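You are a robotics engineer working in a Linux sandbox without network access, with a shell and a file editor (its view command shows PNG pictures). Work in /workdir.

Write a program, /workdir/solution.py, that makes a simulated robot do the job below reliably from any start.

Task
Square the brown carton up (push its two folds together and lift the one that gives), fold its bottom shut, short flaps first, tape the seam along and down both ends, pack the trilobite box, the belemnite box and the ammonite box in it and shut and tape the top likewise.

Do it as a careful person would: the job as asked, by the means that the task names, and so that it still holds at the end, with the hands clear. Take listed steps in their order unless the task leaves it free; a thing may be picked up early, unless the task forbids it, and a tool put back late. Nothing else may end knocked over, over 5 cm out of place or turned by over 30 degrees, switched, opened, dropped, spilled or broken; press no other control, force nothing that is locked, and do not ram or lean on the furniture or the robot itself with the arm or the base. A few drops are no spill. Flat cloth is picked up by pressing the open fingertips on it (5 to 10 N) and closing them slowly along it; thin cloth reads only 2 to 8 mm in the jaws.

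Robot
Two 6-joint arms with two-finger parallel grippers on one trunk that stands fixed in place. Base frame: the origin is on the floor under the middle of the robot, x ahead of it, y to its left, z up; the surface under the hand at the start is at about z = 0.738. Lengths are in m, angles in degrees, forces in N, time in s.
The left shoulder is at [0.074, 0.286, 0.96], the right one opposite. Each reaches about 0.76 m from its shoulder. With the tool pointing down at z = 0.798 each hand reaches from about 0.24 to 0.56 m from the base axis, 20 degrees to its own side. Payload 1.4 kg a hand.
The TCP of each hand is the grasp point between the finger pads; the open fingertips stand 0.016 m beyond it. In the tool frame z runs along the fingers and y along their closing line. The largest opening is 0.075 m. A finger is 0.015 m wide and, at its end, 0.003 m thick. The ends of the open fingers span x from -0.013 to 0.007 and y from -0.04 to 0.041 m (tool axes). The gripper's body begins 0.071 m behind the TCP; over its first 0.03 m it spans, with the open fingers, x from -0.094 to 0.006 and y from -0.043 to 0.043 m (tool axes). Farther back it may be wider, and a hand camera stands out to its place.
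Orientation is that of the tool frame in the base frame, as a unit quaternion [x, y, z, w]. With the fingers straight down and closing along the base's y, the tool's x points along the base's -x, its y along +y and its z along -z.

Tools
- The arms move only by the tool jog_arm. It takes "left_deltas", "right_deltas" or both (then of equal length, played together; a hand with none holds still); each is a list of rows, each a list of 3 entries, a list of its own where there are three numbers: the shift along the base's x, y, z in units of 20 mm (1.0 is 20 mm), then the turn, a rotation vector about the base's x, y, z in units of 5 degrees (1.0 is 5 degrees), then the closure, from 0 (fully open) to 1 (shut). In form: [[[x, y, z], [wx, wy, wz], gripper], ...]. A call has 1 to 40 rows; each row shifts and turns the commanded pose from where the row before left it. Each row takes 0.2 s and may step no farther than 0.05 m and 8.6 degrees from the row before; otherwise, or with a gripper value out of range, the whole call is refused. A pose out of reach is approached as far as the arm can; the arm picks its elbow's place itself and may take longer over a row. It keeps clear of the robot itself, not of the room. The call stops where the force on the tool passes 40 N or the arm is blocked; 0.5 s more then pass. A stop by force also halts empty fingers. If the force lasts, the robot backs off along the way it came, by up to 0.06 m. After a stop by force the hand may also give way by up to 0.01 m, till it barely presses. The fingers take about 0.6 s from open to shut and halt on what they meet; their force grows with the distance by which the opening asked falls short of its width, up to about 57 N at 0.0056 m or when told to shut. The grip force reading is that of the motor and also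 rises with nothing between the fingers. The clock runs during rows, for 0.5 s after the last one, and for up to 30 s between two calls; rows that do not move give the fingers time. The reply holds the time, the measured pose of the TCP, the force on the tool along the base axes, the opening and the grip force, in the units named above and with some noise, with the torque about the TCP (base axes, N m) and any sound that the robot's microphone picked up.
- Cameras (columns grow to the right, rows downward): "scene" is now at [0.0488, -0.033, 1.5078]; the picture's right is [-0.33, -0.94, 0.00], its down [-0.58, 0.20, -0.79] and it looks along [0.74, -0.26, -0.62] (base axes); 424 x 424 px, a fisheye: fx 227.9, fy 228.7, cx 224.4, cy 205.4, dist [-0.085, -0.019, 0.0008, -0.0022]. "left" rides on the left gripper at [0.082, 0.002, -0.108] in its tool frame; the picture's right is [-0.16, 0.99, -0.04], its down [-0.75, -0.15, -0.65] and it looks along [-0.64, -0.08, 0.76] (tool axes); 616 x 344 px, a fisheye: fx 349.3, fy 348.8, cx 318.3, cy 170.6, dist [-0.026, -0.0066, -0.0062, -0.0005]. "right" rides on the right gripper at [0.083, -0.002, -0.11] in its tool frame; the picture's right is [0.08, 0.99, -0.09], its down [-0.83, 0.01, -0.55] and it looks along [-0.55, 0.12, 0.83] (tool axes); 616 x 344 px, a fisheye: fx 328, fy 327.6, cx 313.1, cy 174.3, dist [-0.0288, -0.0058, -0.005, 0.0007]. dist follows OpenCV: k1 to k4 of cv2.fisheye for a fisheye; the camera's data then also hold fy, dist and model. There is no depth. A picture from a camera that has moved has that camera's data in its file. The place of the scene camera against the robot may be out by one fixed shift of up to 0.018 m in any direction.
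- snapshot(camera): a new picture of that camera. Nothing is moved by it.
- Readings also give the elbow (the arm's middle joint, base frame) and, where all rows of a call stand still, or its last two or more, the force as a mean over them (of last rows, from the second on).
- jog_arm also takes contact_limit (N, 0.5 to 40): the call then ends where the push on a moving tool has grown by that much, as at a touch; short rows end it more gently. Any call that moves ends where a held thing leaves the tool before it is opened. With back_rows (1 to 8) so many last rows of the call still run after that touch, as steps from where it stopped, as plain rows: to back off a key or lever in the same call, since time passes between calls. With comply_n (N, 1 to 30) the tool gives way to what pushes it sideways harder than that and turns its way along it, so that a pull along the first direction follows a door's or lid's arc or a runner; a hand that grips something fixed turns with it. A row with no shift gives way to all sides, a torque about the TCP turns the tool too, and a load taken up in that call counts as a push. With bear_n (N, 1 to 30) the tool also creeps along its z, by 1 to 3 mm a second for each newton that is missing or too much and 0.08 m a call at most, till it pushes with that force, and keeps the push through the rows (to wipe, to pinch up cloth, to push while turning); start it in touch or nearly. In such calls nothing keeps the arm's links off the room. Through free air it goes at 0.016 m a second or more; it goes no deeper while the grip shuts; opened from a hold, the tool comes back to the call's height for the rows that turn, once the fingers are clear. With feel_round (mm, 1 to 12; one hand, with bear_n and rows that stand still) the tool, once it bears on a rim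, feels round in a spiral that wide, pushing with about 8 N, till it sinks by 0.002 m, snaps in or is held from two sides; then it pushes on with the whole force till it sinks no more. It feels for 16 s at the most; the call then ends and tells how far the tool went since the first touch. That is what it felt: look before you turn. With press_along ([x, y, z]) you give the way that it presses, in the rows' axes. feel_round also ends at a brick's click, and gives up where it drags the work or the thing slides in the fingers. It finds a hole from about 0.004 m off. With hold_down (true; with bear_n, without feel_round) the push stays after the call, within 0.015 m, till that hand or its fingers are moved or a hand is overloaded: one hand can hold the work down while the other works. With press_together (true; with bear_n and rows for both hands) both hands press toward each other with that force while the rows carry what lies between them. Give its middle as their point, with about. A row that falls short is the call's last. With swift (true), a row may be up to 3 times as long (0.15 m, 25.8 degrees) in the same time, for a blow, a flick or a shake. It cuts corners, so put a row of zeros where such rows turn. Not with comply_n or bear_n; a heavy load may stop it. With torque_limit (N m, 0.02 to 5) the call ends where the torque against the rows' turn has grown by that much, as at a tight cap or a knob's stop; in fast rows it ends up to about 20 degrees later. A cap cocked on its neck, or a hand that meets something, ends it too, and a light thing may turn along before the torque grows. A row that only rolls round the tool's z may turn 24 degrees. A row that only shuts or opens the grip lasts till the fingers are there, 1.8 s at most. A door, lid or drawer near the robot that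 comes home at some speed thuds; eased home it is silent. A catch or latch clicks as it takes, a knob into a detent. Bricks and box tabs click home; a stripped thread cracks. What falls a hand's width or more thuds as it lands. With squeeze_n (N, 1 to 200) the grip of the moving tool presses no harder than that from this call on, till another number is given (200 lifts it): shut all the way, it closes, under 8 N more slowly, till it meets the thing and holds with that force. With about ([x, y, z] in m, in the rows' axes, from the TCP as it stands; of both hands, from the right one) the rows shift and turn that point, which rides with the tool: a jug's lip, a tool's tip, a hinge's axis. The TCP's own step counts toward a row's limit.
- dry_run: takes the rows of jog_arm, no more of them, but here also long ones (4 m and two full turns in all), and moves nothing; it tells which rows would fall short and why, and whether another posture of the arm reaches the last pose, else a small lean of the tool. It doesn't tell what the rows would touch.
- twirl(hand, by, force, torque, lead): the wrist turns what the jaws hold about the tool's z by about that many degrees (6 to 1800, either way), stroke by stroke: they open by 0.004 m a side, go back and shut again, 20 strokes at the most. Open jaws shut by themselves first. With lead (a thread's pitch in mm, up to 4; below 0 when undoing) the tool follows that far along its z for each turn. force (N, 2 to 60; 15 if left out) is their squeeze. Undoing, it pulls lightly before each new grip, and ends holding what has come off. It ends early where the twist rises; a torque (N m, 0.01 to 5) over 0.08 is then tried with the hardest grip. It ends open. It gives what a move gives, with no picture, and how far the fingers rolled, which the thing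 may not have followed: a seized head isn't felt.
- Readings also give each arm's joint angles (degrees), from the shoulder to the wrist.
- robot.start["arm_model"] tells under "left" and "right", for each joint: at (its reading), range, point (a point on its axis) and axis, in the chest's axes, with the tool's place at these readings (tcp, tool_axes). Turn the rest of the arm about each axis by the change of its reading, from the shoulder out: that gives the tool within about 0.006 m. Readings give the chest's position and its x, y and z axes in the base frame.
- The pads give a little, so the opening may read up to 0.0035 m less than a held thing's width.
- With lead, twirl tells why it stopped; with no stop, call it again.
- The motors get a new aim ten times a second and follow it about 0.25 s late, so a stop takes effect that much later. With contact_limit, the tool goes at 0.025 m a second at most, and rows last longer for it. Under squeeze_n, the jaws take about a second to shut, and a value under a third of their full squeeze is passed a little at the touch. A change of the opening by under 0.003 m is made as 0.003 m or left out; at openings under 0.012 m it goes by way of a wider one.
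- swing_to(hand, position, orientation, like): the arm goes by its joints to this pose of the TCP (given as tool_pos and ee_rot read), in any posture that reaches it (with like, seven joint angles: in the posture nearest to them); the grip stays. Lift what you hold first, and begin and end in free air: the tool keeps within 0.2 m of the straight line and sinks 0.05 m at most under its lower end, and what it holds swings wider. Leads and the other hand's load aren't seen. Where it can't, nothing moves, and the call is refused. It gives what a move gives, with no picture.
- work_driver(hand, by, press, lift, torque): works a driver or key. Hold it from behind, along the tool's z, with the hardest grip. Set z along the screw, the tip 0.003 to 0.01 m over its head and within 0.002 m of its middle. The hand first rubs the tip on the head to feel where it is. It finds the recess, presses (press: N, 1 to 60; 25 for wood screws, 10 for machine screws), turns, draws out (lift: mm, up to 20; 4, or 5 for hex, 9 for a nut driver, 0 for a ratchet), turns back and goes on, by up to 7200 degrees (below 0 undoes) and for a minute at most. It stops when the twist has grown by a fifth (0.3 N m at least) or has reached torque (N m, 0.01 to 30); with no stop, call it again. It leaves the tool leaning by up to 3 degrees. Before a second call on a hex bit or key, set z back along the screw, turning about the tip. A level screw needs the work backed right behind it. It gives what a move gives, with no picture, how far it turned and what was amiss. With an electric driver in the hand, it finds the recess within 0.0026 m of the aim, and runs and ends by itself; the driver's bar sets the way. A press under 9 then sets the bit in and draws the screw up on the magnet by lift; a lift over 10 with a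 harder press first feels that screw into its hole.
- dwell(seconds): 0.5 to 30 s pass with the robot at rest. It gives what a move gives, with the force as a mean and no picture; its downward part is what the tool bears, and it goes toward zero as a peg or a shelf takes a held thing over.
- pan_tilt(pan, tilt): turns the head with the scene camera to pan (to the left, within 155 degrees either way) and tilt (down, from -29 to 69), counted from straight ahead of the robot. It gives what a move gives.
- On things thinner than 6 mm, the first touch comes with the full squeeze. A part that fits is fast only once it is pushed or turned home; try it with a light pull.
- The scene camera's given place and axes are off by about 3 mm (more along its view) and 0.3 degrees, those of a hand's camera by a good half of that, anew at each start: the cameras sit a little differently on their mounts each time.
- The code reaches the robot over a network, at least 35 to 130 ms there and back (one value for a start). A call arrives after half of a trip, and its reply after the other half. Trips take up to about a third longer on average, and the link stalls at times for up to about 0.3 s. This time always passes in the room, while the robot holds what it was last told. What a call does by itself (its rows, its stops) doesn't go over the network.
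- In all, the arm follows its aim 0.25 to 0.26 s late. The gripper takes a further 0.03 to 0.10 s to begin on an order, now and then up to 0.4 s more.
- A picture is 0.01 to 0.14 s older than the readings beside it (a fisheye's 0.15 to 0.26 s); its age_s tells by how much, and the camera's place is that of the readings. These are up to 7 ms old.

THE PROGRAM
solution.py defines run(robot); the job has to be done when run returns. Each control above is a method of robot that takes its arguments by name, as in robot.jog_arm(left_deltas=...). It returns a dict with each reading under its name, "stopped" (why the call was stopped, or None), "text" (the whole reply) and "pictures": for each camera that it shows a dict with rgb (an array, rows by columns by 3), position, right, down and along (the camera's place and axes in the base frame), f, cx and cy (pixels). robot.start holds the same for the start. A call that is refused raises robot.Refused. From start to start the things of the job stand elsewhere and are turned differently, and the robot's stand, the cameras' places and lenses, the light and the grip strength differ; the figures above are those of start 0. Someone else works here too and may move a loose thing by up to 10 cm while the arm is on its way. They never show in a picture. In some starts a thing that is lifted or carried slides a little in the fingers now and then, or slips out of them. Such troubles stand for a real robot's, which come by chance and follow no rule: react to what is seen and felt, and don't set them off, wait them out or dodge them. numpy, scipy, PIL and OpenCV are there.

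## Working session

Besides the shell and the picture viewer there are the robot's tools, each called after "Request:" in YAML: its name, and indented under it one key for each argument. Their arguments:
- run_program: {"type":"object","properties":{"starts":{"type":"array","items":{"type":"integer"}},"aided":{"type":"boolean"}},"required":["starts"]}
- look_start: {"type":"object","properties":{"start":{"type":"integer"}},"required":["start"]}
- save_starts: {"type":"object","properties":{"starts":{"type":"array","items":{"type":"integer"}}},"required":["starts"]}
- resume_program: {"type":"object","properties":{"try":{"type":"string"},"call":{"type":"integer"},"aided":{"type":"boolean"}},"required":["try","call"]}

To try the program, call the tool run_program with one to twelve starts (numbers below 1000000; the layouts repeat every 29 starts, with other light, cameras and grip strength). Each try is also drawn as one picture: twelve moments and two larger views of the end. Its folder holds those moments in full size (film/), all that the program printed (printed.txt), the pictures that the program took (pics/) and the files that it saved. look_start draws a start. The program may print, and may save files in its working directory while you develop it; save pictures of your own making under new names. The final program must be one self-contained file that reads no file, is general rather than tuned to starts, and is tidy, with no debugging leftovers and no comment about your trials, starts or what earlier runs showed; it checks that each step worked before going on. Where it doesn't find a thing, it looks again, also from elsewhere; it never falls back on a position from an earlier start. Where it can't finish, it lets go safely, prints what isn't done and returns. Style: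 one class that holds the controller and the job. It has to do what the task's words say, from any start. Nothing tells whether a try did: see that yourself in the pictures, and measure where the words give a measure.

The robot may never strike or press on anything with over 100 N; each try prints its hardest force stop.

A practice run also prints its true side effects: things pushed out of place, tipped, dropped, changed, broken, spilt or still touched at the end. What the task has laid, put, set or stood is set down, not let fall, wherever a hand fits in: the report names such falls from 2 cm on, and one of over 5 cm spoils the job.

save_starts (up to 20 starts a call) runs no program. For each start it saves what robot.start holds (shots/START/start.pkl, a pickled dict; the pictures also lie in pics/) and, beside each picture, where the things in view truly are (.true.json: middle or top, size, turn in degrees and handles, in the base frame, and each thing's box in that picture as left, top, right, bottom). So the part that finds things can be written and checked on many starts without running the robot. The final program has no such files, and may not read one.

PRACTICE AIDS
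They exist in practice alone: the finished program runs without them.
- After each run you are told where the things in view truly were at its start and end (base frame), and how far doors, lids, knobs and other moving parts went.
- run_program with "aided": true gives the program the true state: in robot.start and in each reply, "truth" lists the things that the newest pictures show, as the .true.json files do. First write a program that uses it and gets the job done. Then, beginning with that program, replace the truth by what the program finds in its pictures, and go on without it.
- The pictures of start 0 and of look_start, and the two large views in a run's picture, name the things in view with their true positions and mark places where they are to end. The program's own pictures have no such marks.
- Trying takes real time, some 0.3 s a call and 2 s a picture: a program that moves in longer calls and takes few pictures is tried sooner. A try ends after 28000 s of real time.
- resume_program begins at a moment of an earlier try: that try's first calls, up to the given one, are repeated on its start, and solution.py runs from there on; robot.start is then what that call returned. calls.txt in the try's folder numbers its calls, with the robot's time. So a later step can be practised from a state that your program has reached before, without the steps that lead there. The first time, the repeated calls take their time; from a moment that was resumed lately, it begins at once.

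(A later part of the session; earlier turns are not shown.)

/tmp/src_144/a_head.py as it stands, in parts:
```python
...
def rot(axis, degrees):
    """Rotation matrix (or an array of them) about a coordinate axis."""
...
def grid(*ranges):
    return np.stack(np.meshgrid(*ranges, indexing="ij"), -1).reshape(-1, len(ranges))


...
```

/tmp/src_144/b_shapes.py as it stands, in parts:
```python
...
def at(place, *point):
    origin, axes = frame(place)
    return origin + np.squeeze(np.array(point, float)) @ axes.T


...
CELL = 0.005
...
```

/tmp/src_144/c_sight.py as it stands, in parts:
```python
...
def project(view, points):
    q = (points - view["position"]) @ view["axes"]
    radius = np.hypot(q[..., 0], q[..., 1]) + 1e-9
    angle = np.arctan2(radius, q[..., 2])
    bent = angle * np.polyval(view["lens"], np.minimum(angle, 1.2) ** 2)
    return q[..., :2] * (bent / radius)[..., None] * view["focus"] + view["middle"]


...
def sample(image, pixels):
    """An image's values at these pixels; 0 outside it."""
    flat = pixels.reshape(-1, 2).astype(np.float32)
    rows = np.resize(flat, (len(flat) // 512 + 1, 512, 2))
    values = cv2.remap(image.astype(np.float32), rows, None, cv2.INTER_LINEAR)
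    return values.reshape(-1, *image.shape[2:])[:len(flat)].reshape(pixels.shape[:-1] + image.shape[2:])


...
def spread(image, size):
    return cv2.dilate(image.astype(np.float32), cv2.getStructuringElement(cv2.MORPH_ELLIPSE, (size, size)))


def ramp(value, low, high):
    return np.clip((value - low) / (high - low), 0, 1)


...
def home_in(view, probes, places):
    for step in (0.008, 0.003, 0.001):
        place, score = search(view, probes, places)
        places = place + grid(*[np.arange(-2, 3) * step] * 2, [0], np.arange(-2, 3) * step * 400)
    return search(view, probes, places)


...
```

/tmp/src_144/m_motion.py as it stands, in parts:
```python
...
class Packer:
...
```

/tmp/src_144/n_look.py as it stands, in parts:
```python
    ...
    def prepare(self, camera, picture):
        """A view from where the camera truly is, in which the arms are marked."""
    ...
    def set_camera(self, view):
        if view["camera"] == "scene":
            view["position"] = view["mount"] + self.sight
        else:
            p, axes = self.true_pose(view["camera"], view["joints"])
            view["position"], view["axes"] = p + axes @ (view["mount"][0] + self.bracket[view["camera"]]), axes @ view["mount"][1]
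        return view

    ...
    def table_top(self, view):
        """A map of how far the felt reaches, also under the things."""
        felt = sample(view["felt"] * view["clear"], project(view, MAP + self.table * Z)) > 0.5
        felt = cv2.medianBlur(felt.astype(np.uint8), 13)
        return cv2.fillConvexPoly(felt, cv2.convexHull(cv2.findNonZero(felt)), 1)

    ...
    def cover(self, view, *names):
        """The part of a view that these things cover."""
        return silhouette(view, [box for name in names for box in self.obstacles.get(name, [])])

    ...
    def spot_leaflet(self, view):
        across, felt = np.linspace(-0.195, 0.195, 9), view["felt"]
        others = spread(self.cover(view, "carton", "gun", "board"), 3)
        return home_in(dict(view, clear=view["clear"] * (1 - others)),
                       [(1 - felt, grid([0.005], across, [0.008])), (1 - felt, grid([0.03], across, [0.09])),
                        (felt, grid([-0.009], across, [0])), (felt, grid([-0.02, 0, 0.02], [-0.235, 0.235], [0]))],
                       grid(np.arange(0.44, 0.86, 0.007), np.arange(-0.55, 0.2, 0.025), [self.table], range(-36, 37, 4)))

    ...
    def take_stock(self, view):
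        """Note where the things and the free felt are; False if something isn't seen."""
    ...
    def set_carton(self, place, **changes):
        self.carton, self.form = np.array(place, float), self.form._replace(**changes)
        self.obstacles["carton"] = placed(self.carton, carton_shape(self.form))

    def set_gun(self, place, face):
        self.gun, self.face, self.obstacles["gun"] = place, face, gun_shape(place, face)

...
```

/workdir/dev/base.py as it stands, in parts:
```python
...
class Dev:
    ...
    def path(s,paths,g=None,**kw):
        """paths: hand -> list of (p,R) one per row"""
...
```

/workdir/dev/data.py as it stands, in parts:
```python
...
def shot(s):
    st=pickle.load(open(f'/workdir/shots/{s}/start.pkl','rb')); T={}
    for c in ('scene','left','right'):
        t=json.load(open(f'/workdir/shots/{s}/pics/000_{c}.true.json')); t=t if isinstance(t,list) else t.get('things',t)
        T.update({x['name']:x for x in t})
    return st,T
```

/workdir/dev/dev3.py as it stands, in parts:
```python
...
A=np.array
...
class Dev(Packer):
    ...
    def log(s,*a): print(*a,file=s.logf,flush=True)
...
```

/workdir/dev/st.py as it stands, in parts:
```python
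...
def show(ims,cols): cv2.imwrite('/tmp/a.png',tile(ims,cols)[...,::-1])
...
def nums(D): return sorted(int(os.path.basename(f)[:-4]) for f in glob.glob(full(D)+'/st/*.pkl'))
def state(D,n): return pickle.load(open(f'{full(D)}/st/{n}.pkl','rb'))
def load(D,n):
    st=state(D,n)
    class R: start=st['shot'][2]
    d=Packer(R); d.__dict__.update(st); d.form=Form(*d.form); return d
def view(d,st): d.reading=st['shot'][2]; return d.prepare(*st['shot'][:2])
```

```bash
cd /workdir && cat src/n_look.py; cat /tmp/c7.py; cat dev/st.py
```

```text
    # ------------------------------------------------------------------ sight

    def look(self, camera="scene"):
        if camera in SIDE:
            self.call("dwell", seconds=0.6)
        return self.prepare(camera, self.call("snapshot", camera=camera)["pictures"][camera])

    def prepare(self, camera, picture):
        """A view from where the camera truly is, in which the arms are marked."""
        view = dict(view_of(picture), camera=camera)
        if camera == "scene":
            view["mount"] = view["position"]
        else:
            p, axes = np.array(self.reading[camera + "_tool_pos"]), from_quaternion(self.reading[camera + "_ee_rot"])
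            view["mount"], view["joints"] = ((view["position"] - p) @ axes, axes.T @ view["axes"]), self.joints(camera)
        self.set_camera(view)
        clear = 1 - silhouette(view, [(STAND[0] + y * Y, STAND[1], STAND[2] * [1, 0.1, 1])
                                      for y in np.arange(-0.42, 0.43, 0.07) if camera == "scene"])
        for hand in SIDE:
            centres, radii = self.balls(hand, *self.pose(hand), self.width(hand))
            limbs = np.linspace(centres[-1], [centres[-5], shoulder(hand) - 0.06 * Z], 12).reshape(-1, 3)
            centres, radii = np.vstack([centres, limbs]), np.r_[radii, [0.038] * 24] + (0.005 if hand == camera else 0.012)
            ahead = (centres - view["position"]) @ view["axes"]
            for pixel, radius, q in zip(project(view, centres), radii, ahead):
                if q[2] > radius:
                    cv2.circle(clear, (int(pixel[0]), int(pixel[1])),
                               int(view["focus"][0] * radius / np.linalg.norm(q)) + 1, 0, -1)
        view["clear"] = clear * (cv2.blur(view["rgb"].max(-1), (5, 5)) > 14)
        classify(view, self.table, self.brown, self.green)
        return view

    def set_camera(self, view):
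        if view["camera"] == "scene":
            view["position"] = view["mount"] + self.sight
        else:
            p, axes = self.true_pose(view["camera"], view["joints"])
            view["position"], view["axes"] = p + axes @ (view["mount"][0] + self.bracket[view["camera"]]), axes @ view["mount"][1]
        return view

    def places(self, step=0.02, turns=range(0, 360, 15), near=None, reach=0.13):
        """Places to search: all over the table, or near one."""
        low, high = ([0.2, -0.85], [0.72, 0.42]) if near is None else (near[:2] - reach, near[:2] + reach)
        return grid(np.arange(low[0], high[0], step), np.arange(low[1], high[1], step), [self.table], turns)

    def table_top(self, view):
        """A map of how far the felt reaches, also under the things."""
        felt = sample(view["felt"] * view["clear"], project(view, MAP + self.table * Z)) > 0.5
        felt = cv2.medianBlur(felt.astype(np.uint8), 13)
        return cv2.fillConvexPoly(felt, cv2.convexHull(cv2.findNonZero(felt)), 1)

    def on_table(self, view, places):
        return places[on_map(cv2.erode(self.table_top(view), np.ones((13, 13))), places) > 0.5]

    def cover(self, view, *names):
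        """The part of a view that these things cover."""
        return silhouette(view, [box for name in names for box in self.obstacles.get(name, [])])

    def spot_flat(self, view):
        """The place of the flat carton's middle, and how well it matches."""
        inside, weights = grid(np.linspace(-0.1, 0.1, 4), np.linspace(-0.155, 0.155, 5), [0.01]), view["card"] * view["clear"]
        guesses = [home_in(view, [(view["card"], inside), (view["card"], border(0.104, 0.158, 0.01)),
                                  (view["felt"], border(0.134, 0.188))], self.on_table(view, self.places(0.02, turns)))
                   for turns in np.arange(-63, 117, 9).reshape(4, -1)]
        place, score = max(guesses, key=lambda guess: guess[1] + sample(weights, project(view, at(guess[0], inside))).mean())
        return trace(view, place, 0.024), score

    def spot_gun(self, view):
        """The place under the middle of the lying gun, and how well it matches."""
        thing, lift = np.max([view["card"], view["red"], view["glare"], (1 - view["felt"]) / 2], 0), GUN_HEIGHT * Z
        handle = HANDLE + lift + grid(np.linspace(-0.052, 0.045, 6), [0], [0.008])
        around = np.vstack([handle[:5] + 0.034 * Y, handle[:5] - 0.034 * Y,
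                            handle[:1] - 0.03 * X, ring(ROLL + lift, 0.09)[[2, 3, 7, 8]]])
        place, score = home_in(view, [(spread(view["red"], 3), handle), (thing, ring(ROLL + lift, 0.046)), (1 - thing, around)],
                               self.on_table(view, self.places(0.015, range(-180, 180, 10))))
        fitted = fit(view, (2 * thing - 1) * view["clear"], lambda p: gun_shape(p, 1), place, [0.004, 0.004, 0, 2])[0]
        return (fitted if np.linalg.norm(fitted[:2] - place[:2]) < 0.025 else place), score

    def spot_stray_gun(self, view):
        """Guesses of score, place and rest for a gun that is where bare felt was seen before; none if it isn't to be seen."""
        others = self.cover(view, "carton", *self.boxes)
        free = self.bare * view["clear"] * (1 - spread(others, 9))
        thing = np.max([view["card"], view["red"], view["glare"], ramp(view["tint"][..., 0], 0.2, 0.6) * (1 - view["felt"])], 0)
        weights = np.minimum(2 * thing - 1, free) * view["clear"]
        middle = ground(view, cv2.minMaxLoc(cv2.GaussianBlur((view["card"] + thing) * free, (0, 0), 8))[3], self.table + 0.04)
        guesses = []
        for face, (turn, _) in RESTS.items():
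            for way in range(0, 360, 45):
                place, score = fit(view, weights, lambda p: gun_shape(p, face, GUN + PLATE),
                                   np.r_[(middle - rot("z", way) @ turn @ ROLL)[:2], self.table, way], [0.016, 0.016, 0, 16])
                guesses.append((score, place, face))
        guesses.sort(key=lambda guess: -guess[0])
        score, place, face = guesses[0]
        filled = cv2.mean(weights / 2 + view["card"] * free / 3, silhouette(view, gun_shape(place, face)))[0]
        self.note("gun", place, score / 2 + filled, face)
        guesses = [(score - 0.2 * sum(face == rest and apart(place - seen) < 0.03 for seen, rest in self.doubted), place, face)
                   for score, place, face in guesses[:20]]
        return self.weigh_guns(view, guesses, free) if score / 2 + filled > 0.52 else []

    def weigh_guns(self, view, guesses, free=1):
        """These guesses, the best first, with scores that also count how well the gun's red parts fit a view."""
        weights, weighed = np.minimum(2 * view["red"] + view["glare"] * (1 - view["red"]) - 1, free) * view["clear"], []
        for score, place, face in guesses:
            ray = view["position"] - place[:3]
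            shows_hub = ray @ frame(place)[1] @ RESTS[face][0] @ Z > 0
            shape = partial(gun_shape, face=face, parts=RED_PARTS if shows_hub else RED_PARTS[:1])
            best = fit(view, weights, shape, place, [0.001, 0.001, 0, 0.5])[0]
            area = weights[silhouette(view, shape(best)) > 0].sum() * (ray @ ray) / view["focus"][0] ** 2
            weighed.append((score + 50 * area - 5 * apart(best - place), place, face))
        return sorted(weighed, key=lambda guess: -guess[0])

    def spot_hub(self, view):
        """The gun on its proper face in a view from close by, by its red handle and its red hub."""
        handle, hub = HANDLE + grid(np.linspace(-0.02, 0.055, 5), [0], [GUN_HEIGHT + 0.014]), ROLL + (GUN_HEIGHT + 0.026) * Z
        red = np.maximum(view["red"], view["glare"])
        place, score = home_in(view, [(red, handle), (red, ring(hub, 0.027)), (1 - view["red"], ring(hub, 0.047)),
                                      (1 - red, np.vstack([handle[:4] + 0.022 * Y, handle[:4] - 0.022 * Y, ring(hub, 0.066)]))],
                               self.places(0.008, self.gun[3] + np.arange(-25, 26, 5), self.gun, 0.05))
        return fit(view, (red + view["red"] / 2 - 0.75) * view["clear"],
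                   lambda p: gun_shape(p, 1, RED_PARTS), place, [0.002, 0.002, 0, 1])[0], score

    def spot_leaflet(self, view):
        across, felt = np.linspace(-0.195, 0.195, 9), view["felt"]
        others = spread(self.cover(view, "carton", "gun", "board"), 3)
        return home_in(dict(view, clear=view["clear"] * (1 - others)),
                       [(1 - felt, grid([0.005], across, [0.008])), (1 - felt, grid([0.03], across, [0.09])),
                        (felt, grid([-0.009], across, [0])), (felt, grid([-0.02, 0, 0.02], [-0.235, 0.235], [0]))],
                       grid(np.arange(0.44, 0.86, 0.007), np.arange(-0.55, 0.2, 0.025), [self.table], range(-36, 37, 4)))

    def spot_board(self, view):
        lids = np.array(list(self.boxes.values()))[:, :2]
        start = np.r_[lids.mean(0), self.table, heading(np.linalg.svd(lids - lids.mean(0))[2][1])]
        others = self.cover(view, "carton", *self.boxes)
        return home_in(dict(view, clear=view["clear"] * (1 - others)),
                       [(1 - view["felt"], border(0.055, 0.133, 0.01)), (view["felt"], border(0.074, 0.152))],
                       self.places(0.006, start[3] + np.arange(-15, 16, 3), start, 0.02))[0]

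    def spot_clutter(self, view):
        """Boxes around what else lies there with felt all round it."""
        known = spread(self.cover(view, "carton", "gun", "leaflet", "board", *self.boxes), 11)
        other = sample((1 - view["felt"]) * view["clear"] * (1 - known), project(view, MAP + (self.table + 0.02) * Z)) > 0.6
        other = cv2.morphologyEx(cv2.medianBlur(other * self.table_top(view), 5), cv2.MORPH_OPEN, np.ones((9, 9)))
        boxes = []
        for contour in cv2.findContours(other.T.copy(), cv2.RETR_EXTERNAL, cv2.CHAIN_APPROX_NONE)[0]:
            middle, size, turn = cv2.minAreaRect(contour)
            place, half = np.r_[MAP[0, 0, :2] + np.array(middle) * CELL, self.table + 0.02, turn], np.array(size) * CELL / 2
            if sample(view["felt"], project(view, at(place, border(*half + 0.015)))).mean() > 0.7 and half.max() < 0.2:
                boxes += placed(place, [(TCP, np.eye(3), np.r_[half, 0.02])])
        return boxes

    def spot_boxes(self, view, centre, reach, step):
        """The places of the lids at this height, by the boxes' names."""
        found, best = {}, {name: 0.45 * np.linalg.norm(colour) for name, colour in SPECIMENS.items()}
        for place, tint in labels(view, centre, reach, step):
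            likeness = {name: tint @ unit(colour) for name, colour in SPECIMENS.items()}
            name = max(likeness, key=likeness.get)
            if likeness[name] > max(best[name], 0.7 * np.linalg.norm(tint)):
                found[name], best[name] = place, likeness[name]
        return found

    def spot_fallen_box(self, view, name, places):
        """The place of a box on whichever face, by its colour, or None; it is higher if the box stands on its end."""
        colour = paint(view["tint"], name)
        size = int(0.035 * view["focus"][0] / np.linalg.norm(places.mean(0)[:3] - view["position"]))
        colour = cv2.morphologyEx(cv2.morphologyEx(colour, cv2.MORPH_OPEN, np.ones((3, 3))),
                                  cv2.MORPH_CLOSE, np.ones((size | 1,) * 2))
        places = places[self.room(places, np.array([0.02 * Z]), name, "board")[0] > 0.005]
        start = search(view, [(colour, ring(0.025 * Z, 0.02)), (colour, ring(0.025 * Z, 0.008))], places)[0]
        start[2] += BOARD_HEIGHT * (box_distance(start[:3] + 0.005 * Z, self.obstacles["board"][0]) < 0)
        weights, guesses = (2 * colour - 1) * view["clear"], []
        for half, turn in product(BOX_RESTS, (0, 60, 120)):
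            shape, top = [(half * Z, np.eye(3), half)], 2 * half[2] if half[2] > half[0] else BOX_HEIGHT
            place = fit(view, weights, lambda p: placed(p, shape), start + [0, 0, 0, turn], [0.008, 0.008, 0, 16])[0]
            guesses.append((weights[silhouette(view, placed(place, shape)) > 0], place + [0, 0, top, 0]))
        covered, place = max(guesses, key=lambda guess: guess[0].sum())
        self.note("fallen", place, covered.mean())
        return place if covered.sum() > 0.3 * covered.size else None

    def spot_box(self, view, name):
        """A box's place from close by, or None. Where it was last seen its label will do, since glare may bleach its colour."""
        before = self.boxes[name]
        for place, _ in labels(view, before[:3], 0.08, 0.0007):
            if np.linalg.norm((place - before)[:2]) < 0.025:
                return place
        found = self.spot_boxes(view, before[:3], 0.08, 0.0007)
        return found[name] if name in found else self.spot_fallen_box(view, name, self.places(0.005, [0], before, 0.06))

    def vantages(self, hand, target, count):
        """Poses, as unlike as may be, from which a hand's camera overlooks a target."""
        for steep, near in ((0.72, 0.32), (0.64, 0.35), (0.56, 0.38), (0.48, 0.44), (0.4, 0.55)):
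            stances = np.vstack([STANCES[STANCES @ GAZE @ Z < -steep]] * 2)
            poses = target - stances @ CAMERA - stances @ GAZE * np.repeat([near, near + 0.09], len(stances) // 2)[:, None]
            q = inverse(hand, poses, stances)
            able = np.nonzero((joint_margin(q) > 10) & (np.abs(q[:, [0, 5]]).max(1) < 65))[0]
            if len(able) > 40:
                break
        ease = self.ease(hand, poses[able] - 0.03 * Z, stances[able], TCP, (), opening=OPENING, other=self.aim[MATE[hand]])
        able = able[ease > ease.max() - 0.1]
        unlike = np.linalg.norm((q[able, None] - q[able]) * [1, 1, 1, 1, 1, 0.3], axis=-1)
        picks = [unlike.sum(1).argmax()]
        while len(picks) < count:
            picks.append(unlike[picks].min(0).argmax())
        return [(poses[i], stances[i]) for i in sorted(able[picks], key=lambda i: q[i, 4])]

    def calibrate(self, views, place):
        """Find the errors of both arms and of the scene camera from their views of the flat carton; False if too few show it."""
        spreads = np.r_[0.02, 0.02, 0.01, 3, [0.008] * 3, ([0.8, 0.7, 0.7, 4, 1.2, 2] + [0.002] * 3 + [0.0013] * 3) * 2]

        def misfit(guess):
            values, misfits = guess * spreads, [guess]
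            self.carton, self.sight = place + values[:4], values[4:7]
            for hand, own in zip(SIDE, values[7:].reshape(2, 12)):
                home = shoulder(hand) + 0.25 * X
                self.offset[hand], self.shift[hand], self.bracket[hand] = own[:6], TCP, own[9:]
                self.shift[hand] = own[6:9] + home - self.true_pose(hand, inverse(hand, home, DOWN))[0]
            for view, position, axes, firmness in fixes:
                self.set_camera(view)
                off = at(self.carton - [0, 0, 0, place[3]], position - place[:3]) - view["position"]
                misfits.append(firmness @ np.r_[off * 1000, turn_of(rot("z", values[3]) @ axes @ view["axes"].T)])
            return np.concatenate(misfits)

        guess = np.zeros(len(spreads))
        for reach in (0.064, 0.024):
            fixes = [(view, resect(self.set_camera(view), place, trace(view, place + (guess * spreads)[:4], reach)))
                     for view in views]
            fixes = [(view, *fix) for view, fix in fixes if fix]
            guess = least_squares(misfit, guess, loss="soft_l1", f_scale=2.5, max_nfev=8, ftol=1e-3).x
        fair = np.abs(misfit(guess)[len(guess):]).reshape(-1, 6).max(1) < 6
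        cameras = [fix[0]["camera"] for fix, fits in zip(fixes, fair) if fits]
        self.table, self.aim = self.carton[2], {hand: (*self.pose(hand), TCP, TIP) for hand in SIDE}
        return "scene" in cameras and min(map(cameras.count, SIDE)) > 2

    def take_stock(self, view):
        """Note where the things and the free felt are; False if something isn't seen."""
        place, score = self.spot_flat(view)
        gun, gun_score = self.spot_gun(view)
        boxes = self.spot_boxes(view, np.array([0.45, 0.0, self.table + BOARD_HEIGHT + BOX_HEIGHT]), 0.45, 0.0015)
        if score < 0 or gun_score < 0.4 or len(boxes) < len(SPECIMENS):
            return False
        red, self.light, blue = np.median(sample(view["tint"], project(view, at(place, border(0.08, 0.12)))), 0)
        self.brown, self.green = red - blue, view["green"]
        classify(view, self.table, self.brown, self.green)
        self.set_carton(place)
        self.set_gun(gun, 1)
        for name, lid in boxes.items():
            self.set_box(name, lid)
        self.obstacles.update(table=placed([0, 0, self.table, 0], TABLE), board=placed(self.spot_board(view), BOARD))
        self.obstacles["leaflet"] = placed(self.spot_leaflet(view)[0], LEAFLET)
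        self.obstacles["clutter"] = self.spot_clutter(view)
        movable = spread(silhouette(view, self.obstacles["carton"] + self.obstacles["gun"]
                                    + placed(gun, [([0.11, -0.03, 0.03], np.eye(3), [0.045, 0.03, 0.03])])), 7)
        self.backdrop = spread((view["card"] > 0.3) * (1 - movable), 7)
        pixels = np.indices(movable.shape)[::-1].transpose(1, 2, 0)
        fixed = ((view["felt"] < 0.2) * view["clear"] * (1 - movable)
                 + (on_map(self.table_top(view), ground(view, pixels, self.table)) < 1))
        self.bare = 1 - spread(cv2.medianBlur((fixed > 0).astype(np.uint8), 3), 3)
        felt = sample(np.maximum(view["felt"] * view["clear"], movable), project(view, MAP + self.table * Z)) > 0.2
        felt = cv2.medianBlur(felt.astype(np.uint8), 5)
        self.felt = (cv2.distanceTransform(felt, cv2.DIST_L2, 5) - cv2.distanceTransform(1 - felt, cv2.DIST_L2, 5)) * CELL
        return True

    def survey(self):
        """Find the things, and tie both arms and the scene camera to the flat carton."""
        for more, (pan, tilt) in enumerate(((-20, 58), (-10, 62), (-30, 54), (-15, 50))):
            self.rest(*SIDE, out=80 + 4 * more)
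            self.call("pan_tilt", pan=pan, tilt=tilt)
            views = [self.look()]
            if not self.take_stock(views[0]):
                continue
            place = self.carton
            for hand in SIDE:
                for pose in self.vantages(hand, place[:3], 4 + more):
                    self.travel({hand: pose}, TCP)
                    views.append(self.look(hand))
                self.rest(hand)
            if any(self.calibrate(views, place - [0, 0, 0, turn]) for turn in (0, 180)):
                place = self.carton
                if self.take_stock(views[0]):
                    return self.set_carton(place)
        raise Trouble("the carton, the boxes and the tape gun were not all found")

    def set_carton(self, place, **changes):
        self.carton, self.form = np.array(place, float), self.form._replace(**changes)
        self.obstacles["carton"] = placed(self.carton, carton_shape(self.form))

    def set_gun(self, place, face):
        self.gun, self.face, self.obstacles["gun"] = place, face, gun_shape(place, face)

    def set_box(self, name, place):
        self.boxes[name], self.obstacles[name] = place, placed(place, BOX)

    def match(self, view, place, form):
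        """The place and form, near these, in which the carton fits the card in a scene view, and how well."""
        others = spread(self.cover(view, "gun", "board", *self.boxes), 5)
        weights = np.minimum(2 * view["card"] - 1, 1 - self.backdrop) * view["clear"] * (1 - others)
        found = np.r_[place, form.skew]
        for _ in range(4):
            before = found
            found, quality = fit(view, weights, lambda p: placed(p, carton_shape(form._replace(skew=p[4]))), before,
                                 [0.008, 0.008, 0, 4, 8 * shears(form)])
            if apart(found - before) < 0.01:
                break
        return found[:4], form._replace(skew=found[4]), quality

    def track(self, view=None, **changes):
        """Look where the carton is, with these changes to its form; return how far that is from where it was thought to be."""
        before, view = self.carton, view or self.look()
        self.set_carton(before, **changes)
        place, form, quality = self.match(view, before, self.form)
        for turn in (-30, 30, -60, 60) if apart(place - before) > 0.025 and quality < 0.88 else ():
            other = self.match(view, np.r_[place[:3], before[3] + turn], self.form)
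            if other[2] > quality + 0.06:
                place, form, quality = other
        if quality > 0.45:
            self.set_carton(place, skew=form.skew)
        return apart(self.carton - before)

    def tint_at(self, view, depths, heights):
        points = at(self.carton, grid(depths, np.linspace(-0.07, 0.07, 9), heights))
        return np.median(sample(view["tint"], project(view, points)), 0)

    def is_open(self, view):
        """Whether one looks into the standing carton: deep inside it is darker than its far flap, its near wall and flat card."""
        top = [self.form.rim + FLAP]
        outside = self.tint_at(view, (0.03, 0.04, 0.05), top) + self.tint_at(view, [-SHORT / 2], (0.04, 0.08, 0.12)) + self.light
        return (self.tint_at(view, (-0.05, -0.04, -0.03), top) - outside / 3)[1] < -0.17

    def shows_bottom(self, view):
        """Whether tape runs across the near end of the lying carton."""
        middle, *sides = (self.tint_at(view, [-TUBE], (z - 0.005, z + 0.005)) @ WARM for z in (0.07, 0.025, 0.115))
        return middle > max(sides) + TAPED

    def stripe(self, view, line):
        """How much warmer the carton's colour is than on either side, at those points of a line that are in view."""
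        pixels = project(view, at(self.carton, line + grid([-0.006, 0.006, -0.048, -0.04, 0.04, 0.048], [0], [0])[:, None]))
        middle, *sides = (sample(cv2.blur(view["tint"], (3, 3)), pixels) @ WARM).reshape(3, 2, -1).mean(1)
        seen = sample(view["clear"], pixels).reshape(3, 2, -1).min(1) > 0.5
        return np.where(seen[1:], middle - sides, np.inf).min(0)[seen[0] & seen[1:].any(0)]

    def room(self, places, outline, *skip):
        """How far an outline at these places stays from the other things, and how far within the felt."""
        points = at_all(places, outline)
        boxes = [box for name, own in self.obstacles.items() if name not in ("table", *skip) for box in own]
        outer, inner = (np.array([box_distance(points, (centre, axes, half * [1, 1, k])) for centre, axes, half in boxes])
                        for k in (1, 20))
        return np.where(outer < 0, inner, outer).min((0, 2)), on_map(self.felt + 1, points).min(1) - 1
from st import *
np.set_printoptions(suppress=True,precision=3)
D='144_start500103'; I=[]
d=load(D,48); st=state(D,30); v=view(d,st); v['position']=v['mount']+d.sight
d.set_carton(state(D,30)['carton']); d.set_gun(state(D,30)['gun'],1)
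print(d.obstacles['leaflet'][0][0], d.spot_leaflet(v))
im=v['rgb'].astype(np.uint8).copy()
for k,c in (('leaflet',(255,0,0)),('clutter',(0,0,255))):
    cs=cv2.findContours(d.cover(v,k).astype(np.uint8),0,1)[0]; cv2.drawContours(im,cs,-1,c,1)
I=[cv2.resize(x,None,fx=1.8,fy=1.8) for x in (im,np.dstack([v['felt']*255,v['felt']*255,v['clear']*255]))]
show(I,2)
import sys,glob,pickle,os; sys.path[:0]=['/workdir','/workdir/dev']
from solution import *
import solution as S
def tile(ims,cols):
    h=max(i.shape[0] for i in ims); w=max(i.shape[1] for i in ims)
    W=np.zeros((-(-len(ims)//cols)*h,cols*w,3),np.uint8)
    for k,i in enumerate(ims): W[k//cols*h:k//cols*h+i.shape[0],k%cols*w:k%cols*w+i.shape[1]]=np.clip(i,0,255)
    return W
def show(ims,cols): cv2.imwrite('/tmp/a.png',tile(ims,cols)[...,::-1])
def full(D): return D if '/' in D else sorted(glob.glob(f'/workdir/runs/{D}*' if len(D)==3 else f'/workdir/runs/*{D}'))[-1]
def nums(D): return sorted(int(os.path.basename(f)[:-4]) for f in glob.glob(full(D)+'/st/*.pkl'))
def state(D,n): return pickle.load(open(f'{full(D)}/st/{n}.pkl','rb'))
def load(D,n):
    st=state(D,n)
    class R: start=st['shot'][2]
    d=Packer(R); d.__dict__.update(st); d.form=Form(*d.form); return d
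def view(d,st): d.reading=st['shot'][2]; return d.prepare(*st['shot'][:2])
```

```bash
cd /workdir && nproc && cat > /tmp/coll.py <<'E'
from st import *
import json
out=[]
for D in sorted(glob.glob('/workdir/runs/*')):
    b=os.path.basename(D)
    try: r=int(b[:3])
    except: continue
    if r<94 or not os.path.isdir(D+'/st'): continue
    ns=nums(D)
    if not ns or ns[0]>6: continue
    st=state(D,ns[0])
    if st['shot'][0]!='scene': continue
    later=[n for n in ns if 'leaflet' in state(D,n)['obstacles'] and np.any(state(D,n)['sight'])][:1] if 0 else None
    sight=None
    for n in ns[1:20]:
        s=state(D,n)
        if np.any(s['sight']): sight=(s['sight'],s['table']); break
    if sight is None: continue
    out.append((b,st['shot'],sight))
pickle.dump(out,open('/tmp/firsts.pkl','wb')); print(len(out),[o[0] for o in out][::10])
E
time dev/py /tmp/coll.py; ls runs/144_start500103; cat dev/body_full.py; grep -n "brown\|green" src/m_motion.py
```

```text
2
133 ['094_start2033', '101_start2053', '106_start2909', '107_start2911', '111_start2924', '123_start500024', '123_start500034', '127_start500044', '130_start500055', '133_start500065', '138_start500075', '143_start500085', '143_start500095', '144_start500105']
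calls.txt
film
film.png
log.txt
pics
printed.txt
solution.py
st
v003_scene.png
v006_left.png
v009_left.png
v012_left.png
v015_left.png
v019_right.png
v022_right.png
v025_right.png
v028_right.png
v030_scene.png
v033_right.png
v047_right.png
v048_scene.png
v054_scene.png
v059_scene.png
v065_scene.png
v070_scene.png
v075_scene.png
v077_scene.png
v080_scene.png
v085_scene.png
v087_scene.png
v090_scene.png
v095_scene.png
v097_scene.png
v100_scene.png
v102_scene.png
v105_scene.png
v110_scene.png
v119_scene.png
v122_scene.png
v125_scene.png
v127_scene.png
v130_scene.png
v132_scene.png
v135_scene.png
v137_scene.png
v140_scene.png
v142_scene.png
v145_scene.png
v147_scene.png
v150_scene.png
v155_scene.png
v157_scene.png
v160_scene.png
v162_scene.png
v165_scene.png
v170_scene.png
v172_scene.png
v175_scene.png
v177_scene.png
v180_scene.png
v189_scene.png
v192_scene.png
v195_scene.png
v197_scene.png
v200_scene.png
v202_scene.png
v205_scene.png
v207_scene.png
v210_scene.png
v212_scene.png
v215_scene.png
v217_scene.png
v220_scene.png
v222_scene.png
v225_scene.png
v227_scene.png
v230_scene.png
v232_scene.png
v235_scene.png
v237_scene.png
v240_scene.png
v242_scene.png
v245_scene.png
v250_scene.png
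def run(robot):
    Dev(robot).go()
20:        self.sight, self.table, self.brown, self.light = np.zeros(3), 0.74, 0.35, 0.6
22:        self.carton = self.gun = self.green = self.felt = self.bare = self.backdrop = None
real	0m11.338s
user	0m0.795s
sys	0m1.538s
```

```bash
cd /workdir && cat > /tmp/ev.py <<'E'
from st import *
import sys
from multiprocessing import Pool
cv2.setNumThreads(1)
F=pickle.load(open('/tmp/firsts.pkl','rb'))
def mk(i):
    b,shot,(sight,table)=F[i]
    class R: start=shot[2]
    d=Packer(R); d.reading=shot[2]; d.note=lambda *a:None; d.peek=lambda *a,**k:None
    v=d.prepare(*shot[:2]); ok=d.take_stock(v)
    d.sight,d.table=sight,table; d.set_camera(v); ok2=d.take_stock(v)
    return d,v,ok,ok2
def one(i):
    d,v,ok,ok2=mk(i)
    if not(ok and ok2): return dict(b=F[i][0],ok=False)
    pl,sc=d.spot_leaflet(v)
    return dict(b=F[i][0],ok=True,green=np.exp(d.green),leaf=pl,score=sc,board=d.obstacles['board'][0],clutter=d.obstacles['clutter'],area=(d.felt>0).sum()*CELL**2,top=d.table_top(v).sum()*CELL**2,brown=d.brown,gun=d.gun,carton=d.carton)
if __name__=='__main__':
    with Pool(2) as p: R=p.map(one,range(len(F)))
    pickle.dump(R,open(sys.argv[1],'wb'))
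E
time OMP_NUM_THREADS=1 OPENBLAS_NUM_THREADS=1 dev/py /tmp/ev.py /tmp/ev0.pkl; cat dev/py
```

```text
#!/bin/bash
cd /workdir; PYTHONPATH=$PYTHONPATH:/workdir/dev OMP_NUM_THREADS=1 OPENBLAS_NUM_THREADS=1 python3 "$@"
real	1m47.567s
user	3m22.974s
sys	0m7.654s
```

```bash
cd /workdir && cat > /tmp/pr.py <<'E'
import pickle,sys,numpy as np
np.set_printoptions(suppress=True,precision=3,linewidth=200)
R=pickle.load(open(sys.argv[1],'rb'))
print([r['b'] for r in R if not r['ok']])
R=[r for r in R if r['ok']]
R.sort(key=lambda r:r['score'])
for r in R[:14]+R[60:63]+R[-2:]: print(r['b'],r['green'].round(0),r['leaf'],round(r['score'],2),round(r['area'],3),round(r['top'],3),len(r['clutter']),round(r['brown'],2))
G=np.log([r['green'] for r in R])
print('G-R',np.percentile(G[:,1]-G[:,0],[0,2,5,25,50,75,100]),'G-B',np.percentile(G[:,1]-G[:,2],[0,2,5,25,50,75,100]))
for k in ('area','top','brown'): print(k,np.percentile([r[k] for r in R],[0,2,5,25,50,75,95,98,100]))
E
python3 /tmp/pr.py /tmp/ev0.pkl
```

```text
[]
144_start500103 [90. 95. 85.] [ 0.472 -0.57   0.73  42.4  ] 0.29 0.856 0.951 1 0.47
111_start2928 [109. 113.  87.] [ 0.606 -0.074  0.741  4.4  ] 0.46 0.891 1.023 1 0.54
094_start2038 [ 84. 100.  87.] [ 0.626 -0.269  0.744 16.   ] 0.74 0.855 1.009 1 0.5
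101_start2034 [100. 103.  92.] [ 0.775 -0.245  0.729 21.2  ] 0.74 0.644 0.719 1 0.54
094_start2034 [100. 103.  92.] [ 0.775 -0.245  0.729 21.2  ] 0.75 0.644 0.72 1 0.54
101_start2053 [69. 82. 69.] [ 0.646 -0.237  0.735 -8.8  ] 0.8 0.822 0.898 1 0.46
133_start500062 [68. 77. 72.] [ 0.692 -0.366  0.737 -3.6  ] 0.82 0.766 0.929 1 0.48
127_start500045 [80. 85. 74.] [  0.702  -0.19    0.732 -25.6  ] 0.82 0.825 0.954 2 0.5
101_start2057 [76. 88. 84.] [  0.702  -0.19    0.731 -25.6  ] 0.84 0.813 0.958 2 0.58
130_start500059 [67. 76. 65.] [ 0.716 -0.361  0.743 -3.2  ] 0.89 0.671 0.898 1 0.44
143_start500094 [84. 93. 78.] [ 0.701 -0.1    0.751 -0.8  ] 0.9 0.707 0.846 1 0.45
120_start2947 [70. 81. 74.] [ 0.693 -0.084  0.75  -0.4  ] 0.9 0.661 0.806 1 0.71
111_start2918 [74. 83. 75.] [ 0.702 -0.094  0.747 -0.4  ] 0.9 0.655 0.792 1 0.57
127_start500036 [73. 81. 67.] [ 0.7   -0.099  0.751  1.2  ] 0.9 0.658 0.791 1 0.53
130_start500054 [94. 99. 78.] [ 0.64  -0.334  0.737 -4.   ] 1.0 0.681 0.941 1 0.52
107_start2901 [63. 76. 68.] [ 0.598 -0.108  0.734  2.   ] 1.0 0.783 1.022 1 0.65
107_start2904 [79. 89. 78.] [ 0.768 -0.236  0.73  19.6  ] 1.0 0.604 0.717 1 0.62
144_start500100 [51. 58. 56.] [ 0.617 -0.144  0.728 10.8  ] 1.0 0.756 1.006 1 0.55
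144_start500105 [51. 74. 72.] [  0.711  -0.283   0.735 -10.8  ] 1.0 0.608 0.756 1 0.72
G-R [-0.018  0.036  0.047  0.1    0.134  0.165  0.383] G-B [-0.042  0.016  0.031  0.096  0.135  0.188  0.324]
area [0.601 0.613 0.618 0.669 0.711 0.75  0.819 0.841 0.891]
top [0.717 0.72  0.756 0.857 0.902 0.962 1.024 1.035 1.063]
brown [0.355 0.426 0.448 0.498 0.538 0.58  0.668 0.703 0.736]
```

```bash
cd /workdir && cat > /tmp/c8.py <<'E'
import sys; sys.path.insert(0,'/tmp')
from ev import *
I=[]
for name in sys.argv[1:]:
    i=[k for k,f in enumerate(F) if f[0].endswith(name)][-1]
    d,v,_,_=mk(i)
    im=v['rgb'].astype(np.uint8).copy()
    for k,c in (('leaflet',(255,0,0)),('clutter',(0,0,255)),('board',(255,255,0))):
        if d.obstacles[k]:
            cs=cv2.findContours(d.cover(v,k).astype(np.uint8),0,1)[0]; cv2.drawContours(im,cs,-1,c,1)
    I+=[im[:340],np.dstack([v['felt']*255,v['felt']*255,v['clear']*160])[:340]]
show(I,4)
E
dev/py /tmp/c8.py 500103 2928 2038 2034 2053 500062 500045 500059
```

```text
(no output)
```

View /tmp/a.png

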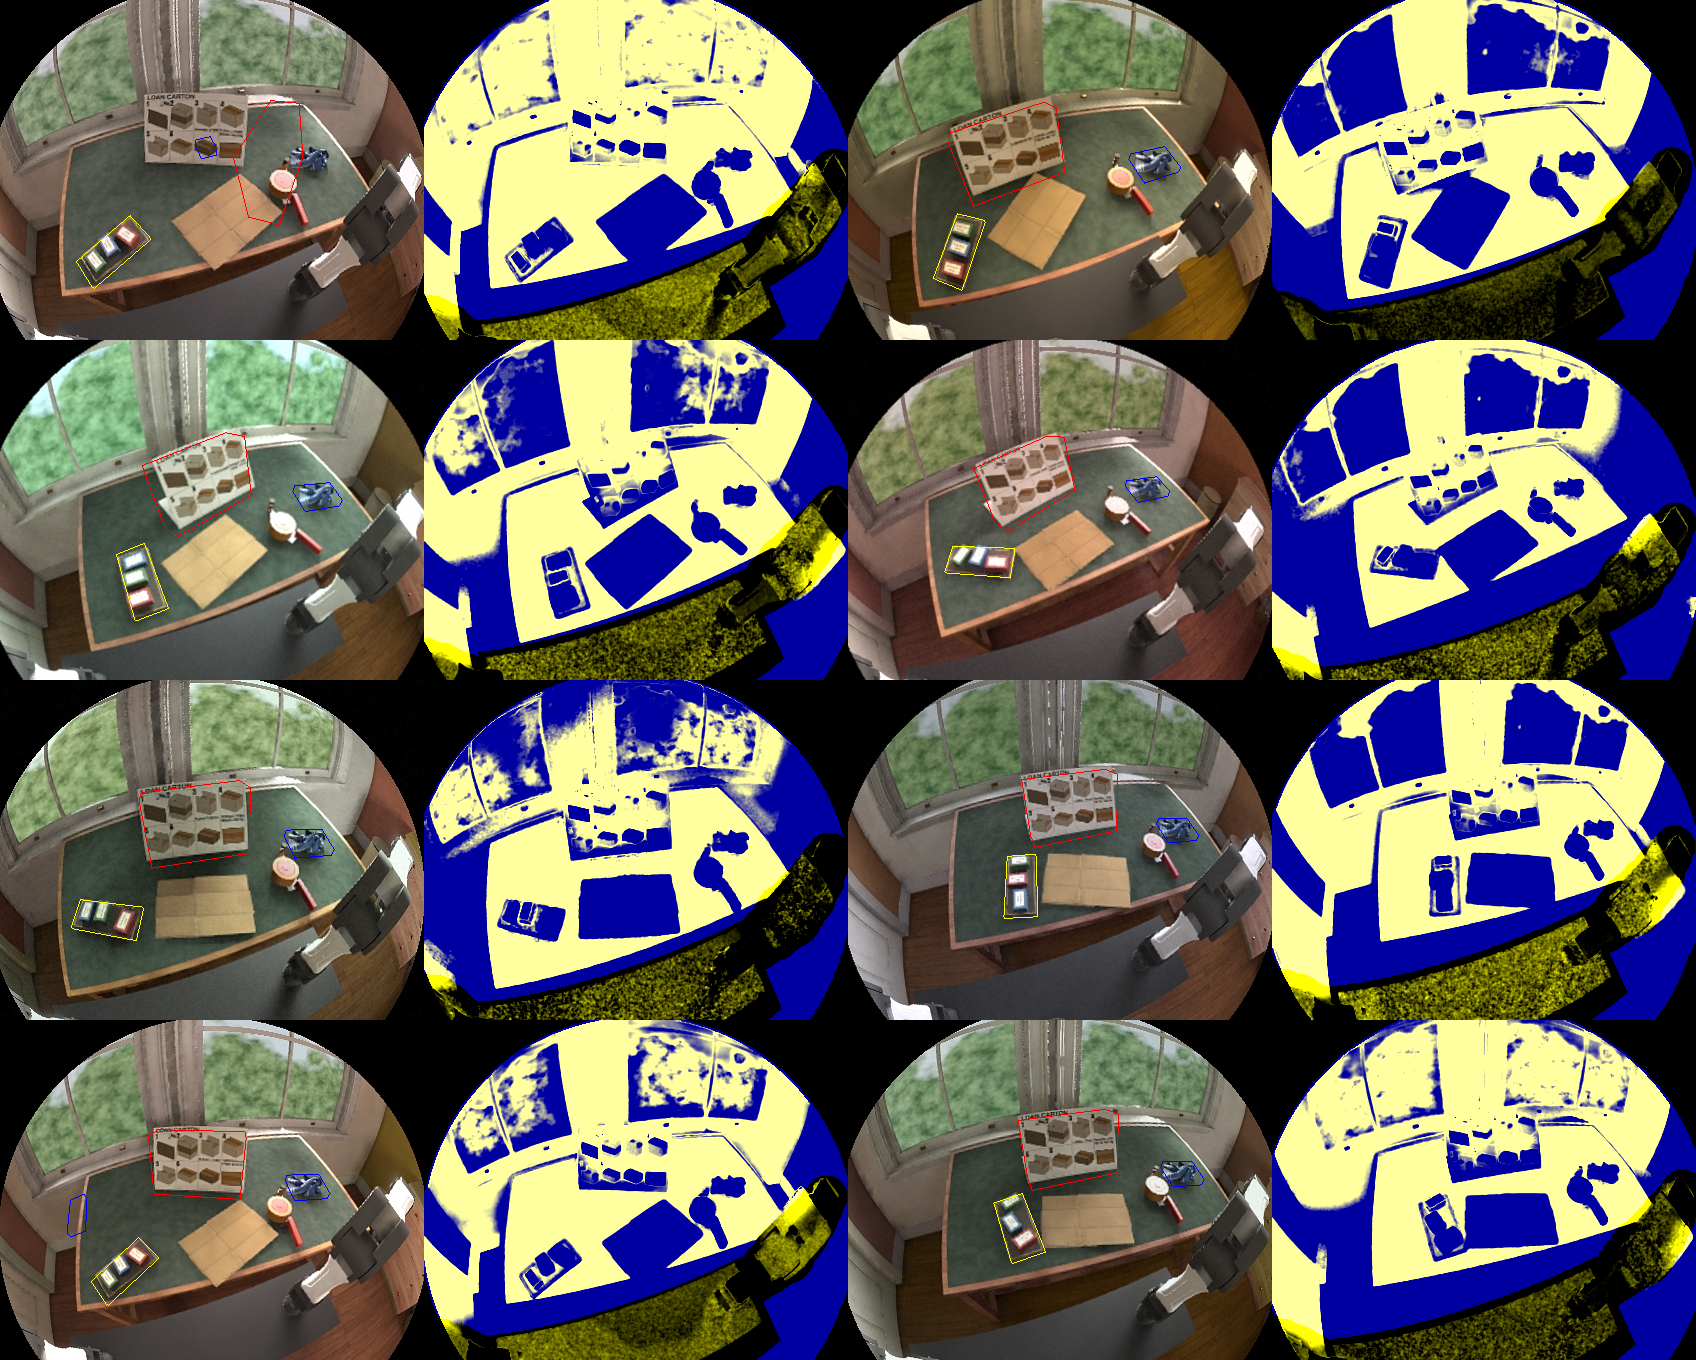

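```bash
cd /workdir && grep -n "^LEAFLET\|^BOARD\|^TABLE" -A2 src/*.py | head -20; cat > /tmp/c9.py <<'E'
import sys; sys.path.insert(0,'/tmp')
from ev import *
np.set_printoptions(suppress=True,precision=2,linewidth=200)
R=pickle.load(open('/tmp/ev0.pkl','rb'))
rows=[]
for i,r in enumerate(R):
    b,shot,(sight,table)=F[i]
    class Rb: start=shot[2]
    d=Packer(Rb); d.reading=shot[2]; d.sight,d.table,d.green,d.brown=sight,table,np.log(r['green']),r['brown']
    v=d.prepare(*shot[:2]); pl=r['leaf']
    if b.endswith('500103'): pl=np.array([0.702,-0.19,table,-25.6])
    ac=np.linspace(-0.195,0.195,19)
    t=lambda pts:sample(v['tint'],project(v,at(pl,pts)))
    foot,face,front,side=t(grid([0.005],ac,[0.008])),t(grid([0.03],ac,[0.09])),t(grid([-0.009],ac,[0])),t(grid([-0.02,0,0.02],[-0.235,0.235],[0]))
    rows.append(np.r_[np.median(foot,0),np.median(face,0),np.median(front,0),np.median(side,0)])
    if r['score']<0.85: print(b,rows[-1])
rows=np.array(rows)
for q in (0,2,10,50,90,98,100): print(q,np.percentile(rows,q,axis=0))
print('step',np.percentile(rows[:,0]-rows[:,6],[0,2,10,50,100]))
E
dev/py /tmp/c9.py
```

```text
src/b_shapes.py:24:LEAFLET = [(np.array([0.1, 0, 0.095]), rot("y", 18), np.array([0.065, 0.21, 0.15]))]
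src/b_shapes.py:25:BOARD = [(0.007 * Z, np.eye(3), np.array([0.062, 0.14, 0.007]))]
src/b_shapes.py:26:TABLE = [(np.array([0.65, -0.2, -0.05]), np.eye(3), np.array([0.5, 1, 0.05]))]
src/b_shapes.py-27-# A box's place is the middle of its lid.
src/b_shapes.py-28-BOX_HEIGHT, BOARD_HEIGHT, BOX_WEIGHT = 0.036, 0.008, 1.1
094_start2034 [ 0.8   0.64  0.69  0.41  0.08 -0.02  0.03 -0.04 -0.03 -0.08 -0.1  -0.11]
094_start2038 [ 0.9   0.75  0.79  0.54  0.2   0.01 -0.06 -0.08 -0.08 -0.01  0.01  0.01]
101_start2034 [ 0.8   0.64  0.69  0.41  0.08 -0.02  0.04 -0.04 -0.04 -0.08 -0.1  -0.11]
101_start2053 [ 0.72  0.54  0.58  0.37  0.11 -0.05 -0.65 -0.71 -0.79 -0.13 -0.13 -0.15]
101_start2057 [ 0.61  0.45  0.46  0.37 -0.06 -0.3  -0.59 -0.63 -0.66 -0.05 -0.05 -0.05]
111_start2928 [-0.83 -0.89 -0.98  0.12 -0.24 -0.49 -0.64 -0.64 -0.65 -0.37 -0.37 -0.38]
127_start500045 [ 0.74  0.59  0.6   0.4   0.08 -0.27 -0.33 -0.38 -0.43  0.05  0.05  0.05]
133_start500062 [ 0.84  0.69  0.73  0.48  0.13 -0.08 -0.16 -0.16 -0.16  0.    0.02  0.02]
144_start500103 [ 0.51  0.38  0.4   0.14 -0.13 -0.4  -0.45 -0.47 -0.51 -0.09 -0.09 -0.1 ]
0 [-0.83 -0.89 -0.98  0.12 -0.24 -0.49 -0.79 -0.84 -0.88 -0.37 -0.37 -0.38]
2 [ 0.54  0.35  0.35  0.32 -0.07 -0.31 -0.68 -0.73 -0.78 -0.25 -0.25 -0.27]
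10 [ 0.72  0.53  0.54  0.41  0.04 -0.21 -0.48 -0.52 -0.58 -0.15 -0.15 -0.16]
50 [ 0.94  0.75  0.79  0.62  0.24  0.04 -0.28 -0.33 -0.35  0.02  0.02  0.02]
90 [ 1.19  1.04  1.12  1.06  0.71  0.5  -0.07 -0.11 -0.12  0.22  0.23  0.24]
98 [ 1.34  1.17  1.25  1.2   0.85  0.67  0.32 -0.04 -0.06  0.3   0.29  0.31]
100 [ 1.51  1.38  1.44  1.23  0.88  0.71  0.47  0.07 -0.03  0.38  0.4   0.43]
step [-0.18  0.21  0.96  1.24  1.67]
```

```bash
cd /workdir && cat > /tmp/c10.py <<'E'
import sys; sys.path.insert(0,'/tmp')
from ev import *
np.set_printoptions(suppress=True,precision=3,linewidth=200)
R=pickle.load(open('/tmp/ev0.pkl','rb'))
def spot(self, view, lo, hi):
    across, paper = np.linspace(-0.195, 0.195, 9), ramp(view["tint"][..., 0], lo, hi)
    others = spread(self.cover(view, "carton", "gun", "board"), 3)
    return home_in(dict(view, clear=view["clear"] * (1 - others)),
                   [(paper, grid([0.005], across, [0.008])), (np.maximum(paper, 1 - view["felt"]), grid([0.03], across, [0.09])),
                    (1 - paper, grid([-0.009], across, [0])), (view["felt"], grid([-0.02, 0, 0.02], [-0.235, 0.235], [0]))],
                   grid(np.arange(0.44, 0.86, 0.007), np.arange(-0.55, 0.2, 0.025), [self.table], range(-36, 37, 4)))
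def spot2(self, view, lo, hi):
    light = view["tint"][..., 0]
    across, paper = np.linspace(-0.195, 0.195, 9), ramp(light + spread(-cv2.blur(light, (3, 3)), 15) / 2, lo, hi)
    others = spread(self.cover(view, "carton", "gun", "board"), 3)
    return home_in(dict(view, clear=view["clear"] * (1 - others)),
                   [(paper, grid([0.005], across, [0.008])), (np.maximum(paper, 1 - view["felt"]), grid([0.03], across, [0.09])),
                    (1 - paper, grid([-0.009], across, [0])), (view["felt"] * (1 - paper), grid([-0.02, 0, 0.02], [-0.235, 0.235], [0]))],
                   grid(np.arange(0.44, 0.86, 0.007), np.arange(-0.55, 0.2, 0.025), [self.table], range(-36, 37, 4)))
def go(i):
    r=R[i]; b,shot,(sight,table)=F[i]
    class Rb: start=shot[2]
    d=Packer(Rb); d.reading=shot[2]; d.sight,d.table,d.green,d.brown=sight,table,np.log(r['green']),r['brown']
    v=d.prepare(*shot[:2]); d.set_carton(r['carton']); d.set_gun(r['gun'],1); d.obstacles['board']=[r['board']]
    return [np.r_[r['leaf'],r['score']]]+[np.r_[f(d,v,lo,hi)] for f,lo,hi in ((spot,0.15,0.45),(spot2,0.3,0.6))]
with Pool(2) as p: A=np.array(p.map(go,range(len(R))))
L=np.array([int(r['b'].split('start')[1])%29 for r in R])
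ref={l:np.median(A[L==l].reshape(-1,5),0) for l in set(L)}
for m in range(A.shape[1]):
    E=np.array([np.r_[((a[m]-ref[l])[:3]@rot('z',ref[l][3]))[:2],(a[m]-ref[l])[3],a[m][4]] for a,l in zip(A,L)])
    print('method',m,'score',np.percentile(E[:,3],[0,2,10,50]),'mean',E[:,:3].mean(0),'median',np.median(E[:,:3],0),'abs90',np.percentile(np.abs(E[:,:3]),90,axis=0))
    for k in np.argsort(-np.abs(E[:,:3]*[1,.5,.003]).max(1))[:4]: print('   ',R[k]['b'],E[k])
E
time dev/py /tmp/c10.py
```

```text
method 0 score [0.287 0.741 0.901 0.999] mean [ 0.    -0.001  0.83 ] median [0.    0.001 0.4  ] abs90 [0.006 0.012 1.52 ]
    144_start500103 [-0.056 -0.432 66.8    0.287]
    111_start2928 [-0.023  0.008 -1.2    0.457]
    094_start2038 [-0.002  0.028 -0.8    0.735]
    120_start2947 [-0.01   0.009  1.2    0.897]
method 1 score [0.939 0.946 0.977 1.   ] mean [-0.001  0.001 -0.259] median [-0.     0.001 -0.2  ] abs90 [0.005 0.009 1.2  ]
    138_start500074 [-0.009 -0.013 -0.4    1.   ]
    138_start500080 [-0.009  0.01  -2.     1.   ]
    111_start2927 [-0.007 -0.016  0.     1.   ]
    101_start2053 [0.007 0.016 0.    0.993]
method 2 score [0.731 0.845 0.942 1.   ] mean [-0.    -0.002 -0.015] median [-0.    -0.002  0.   ] abs90 [0.005 0.01  1.2  ]
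    138_start500078 [-0.    -0.036  0.2    0.755]
    111_start2928 [-0.003 -0.02   2.4    0.814]
    111_start2927 [-0.009 -0.016  0.     0.999]
    101_start2058 [ 0.009 -0.001 -0.4    0.999]
real	0m18.255s
user	0m31.616s
sys	0m3.418s
```

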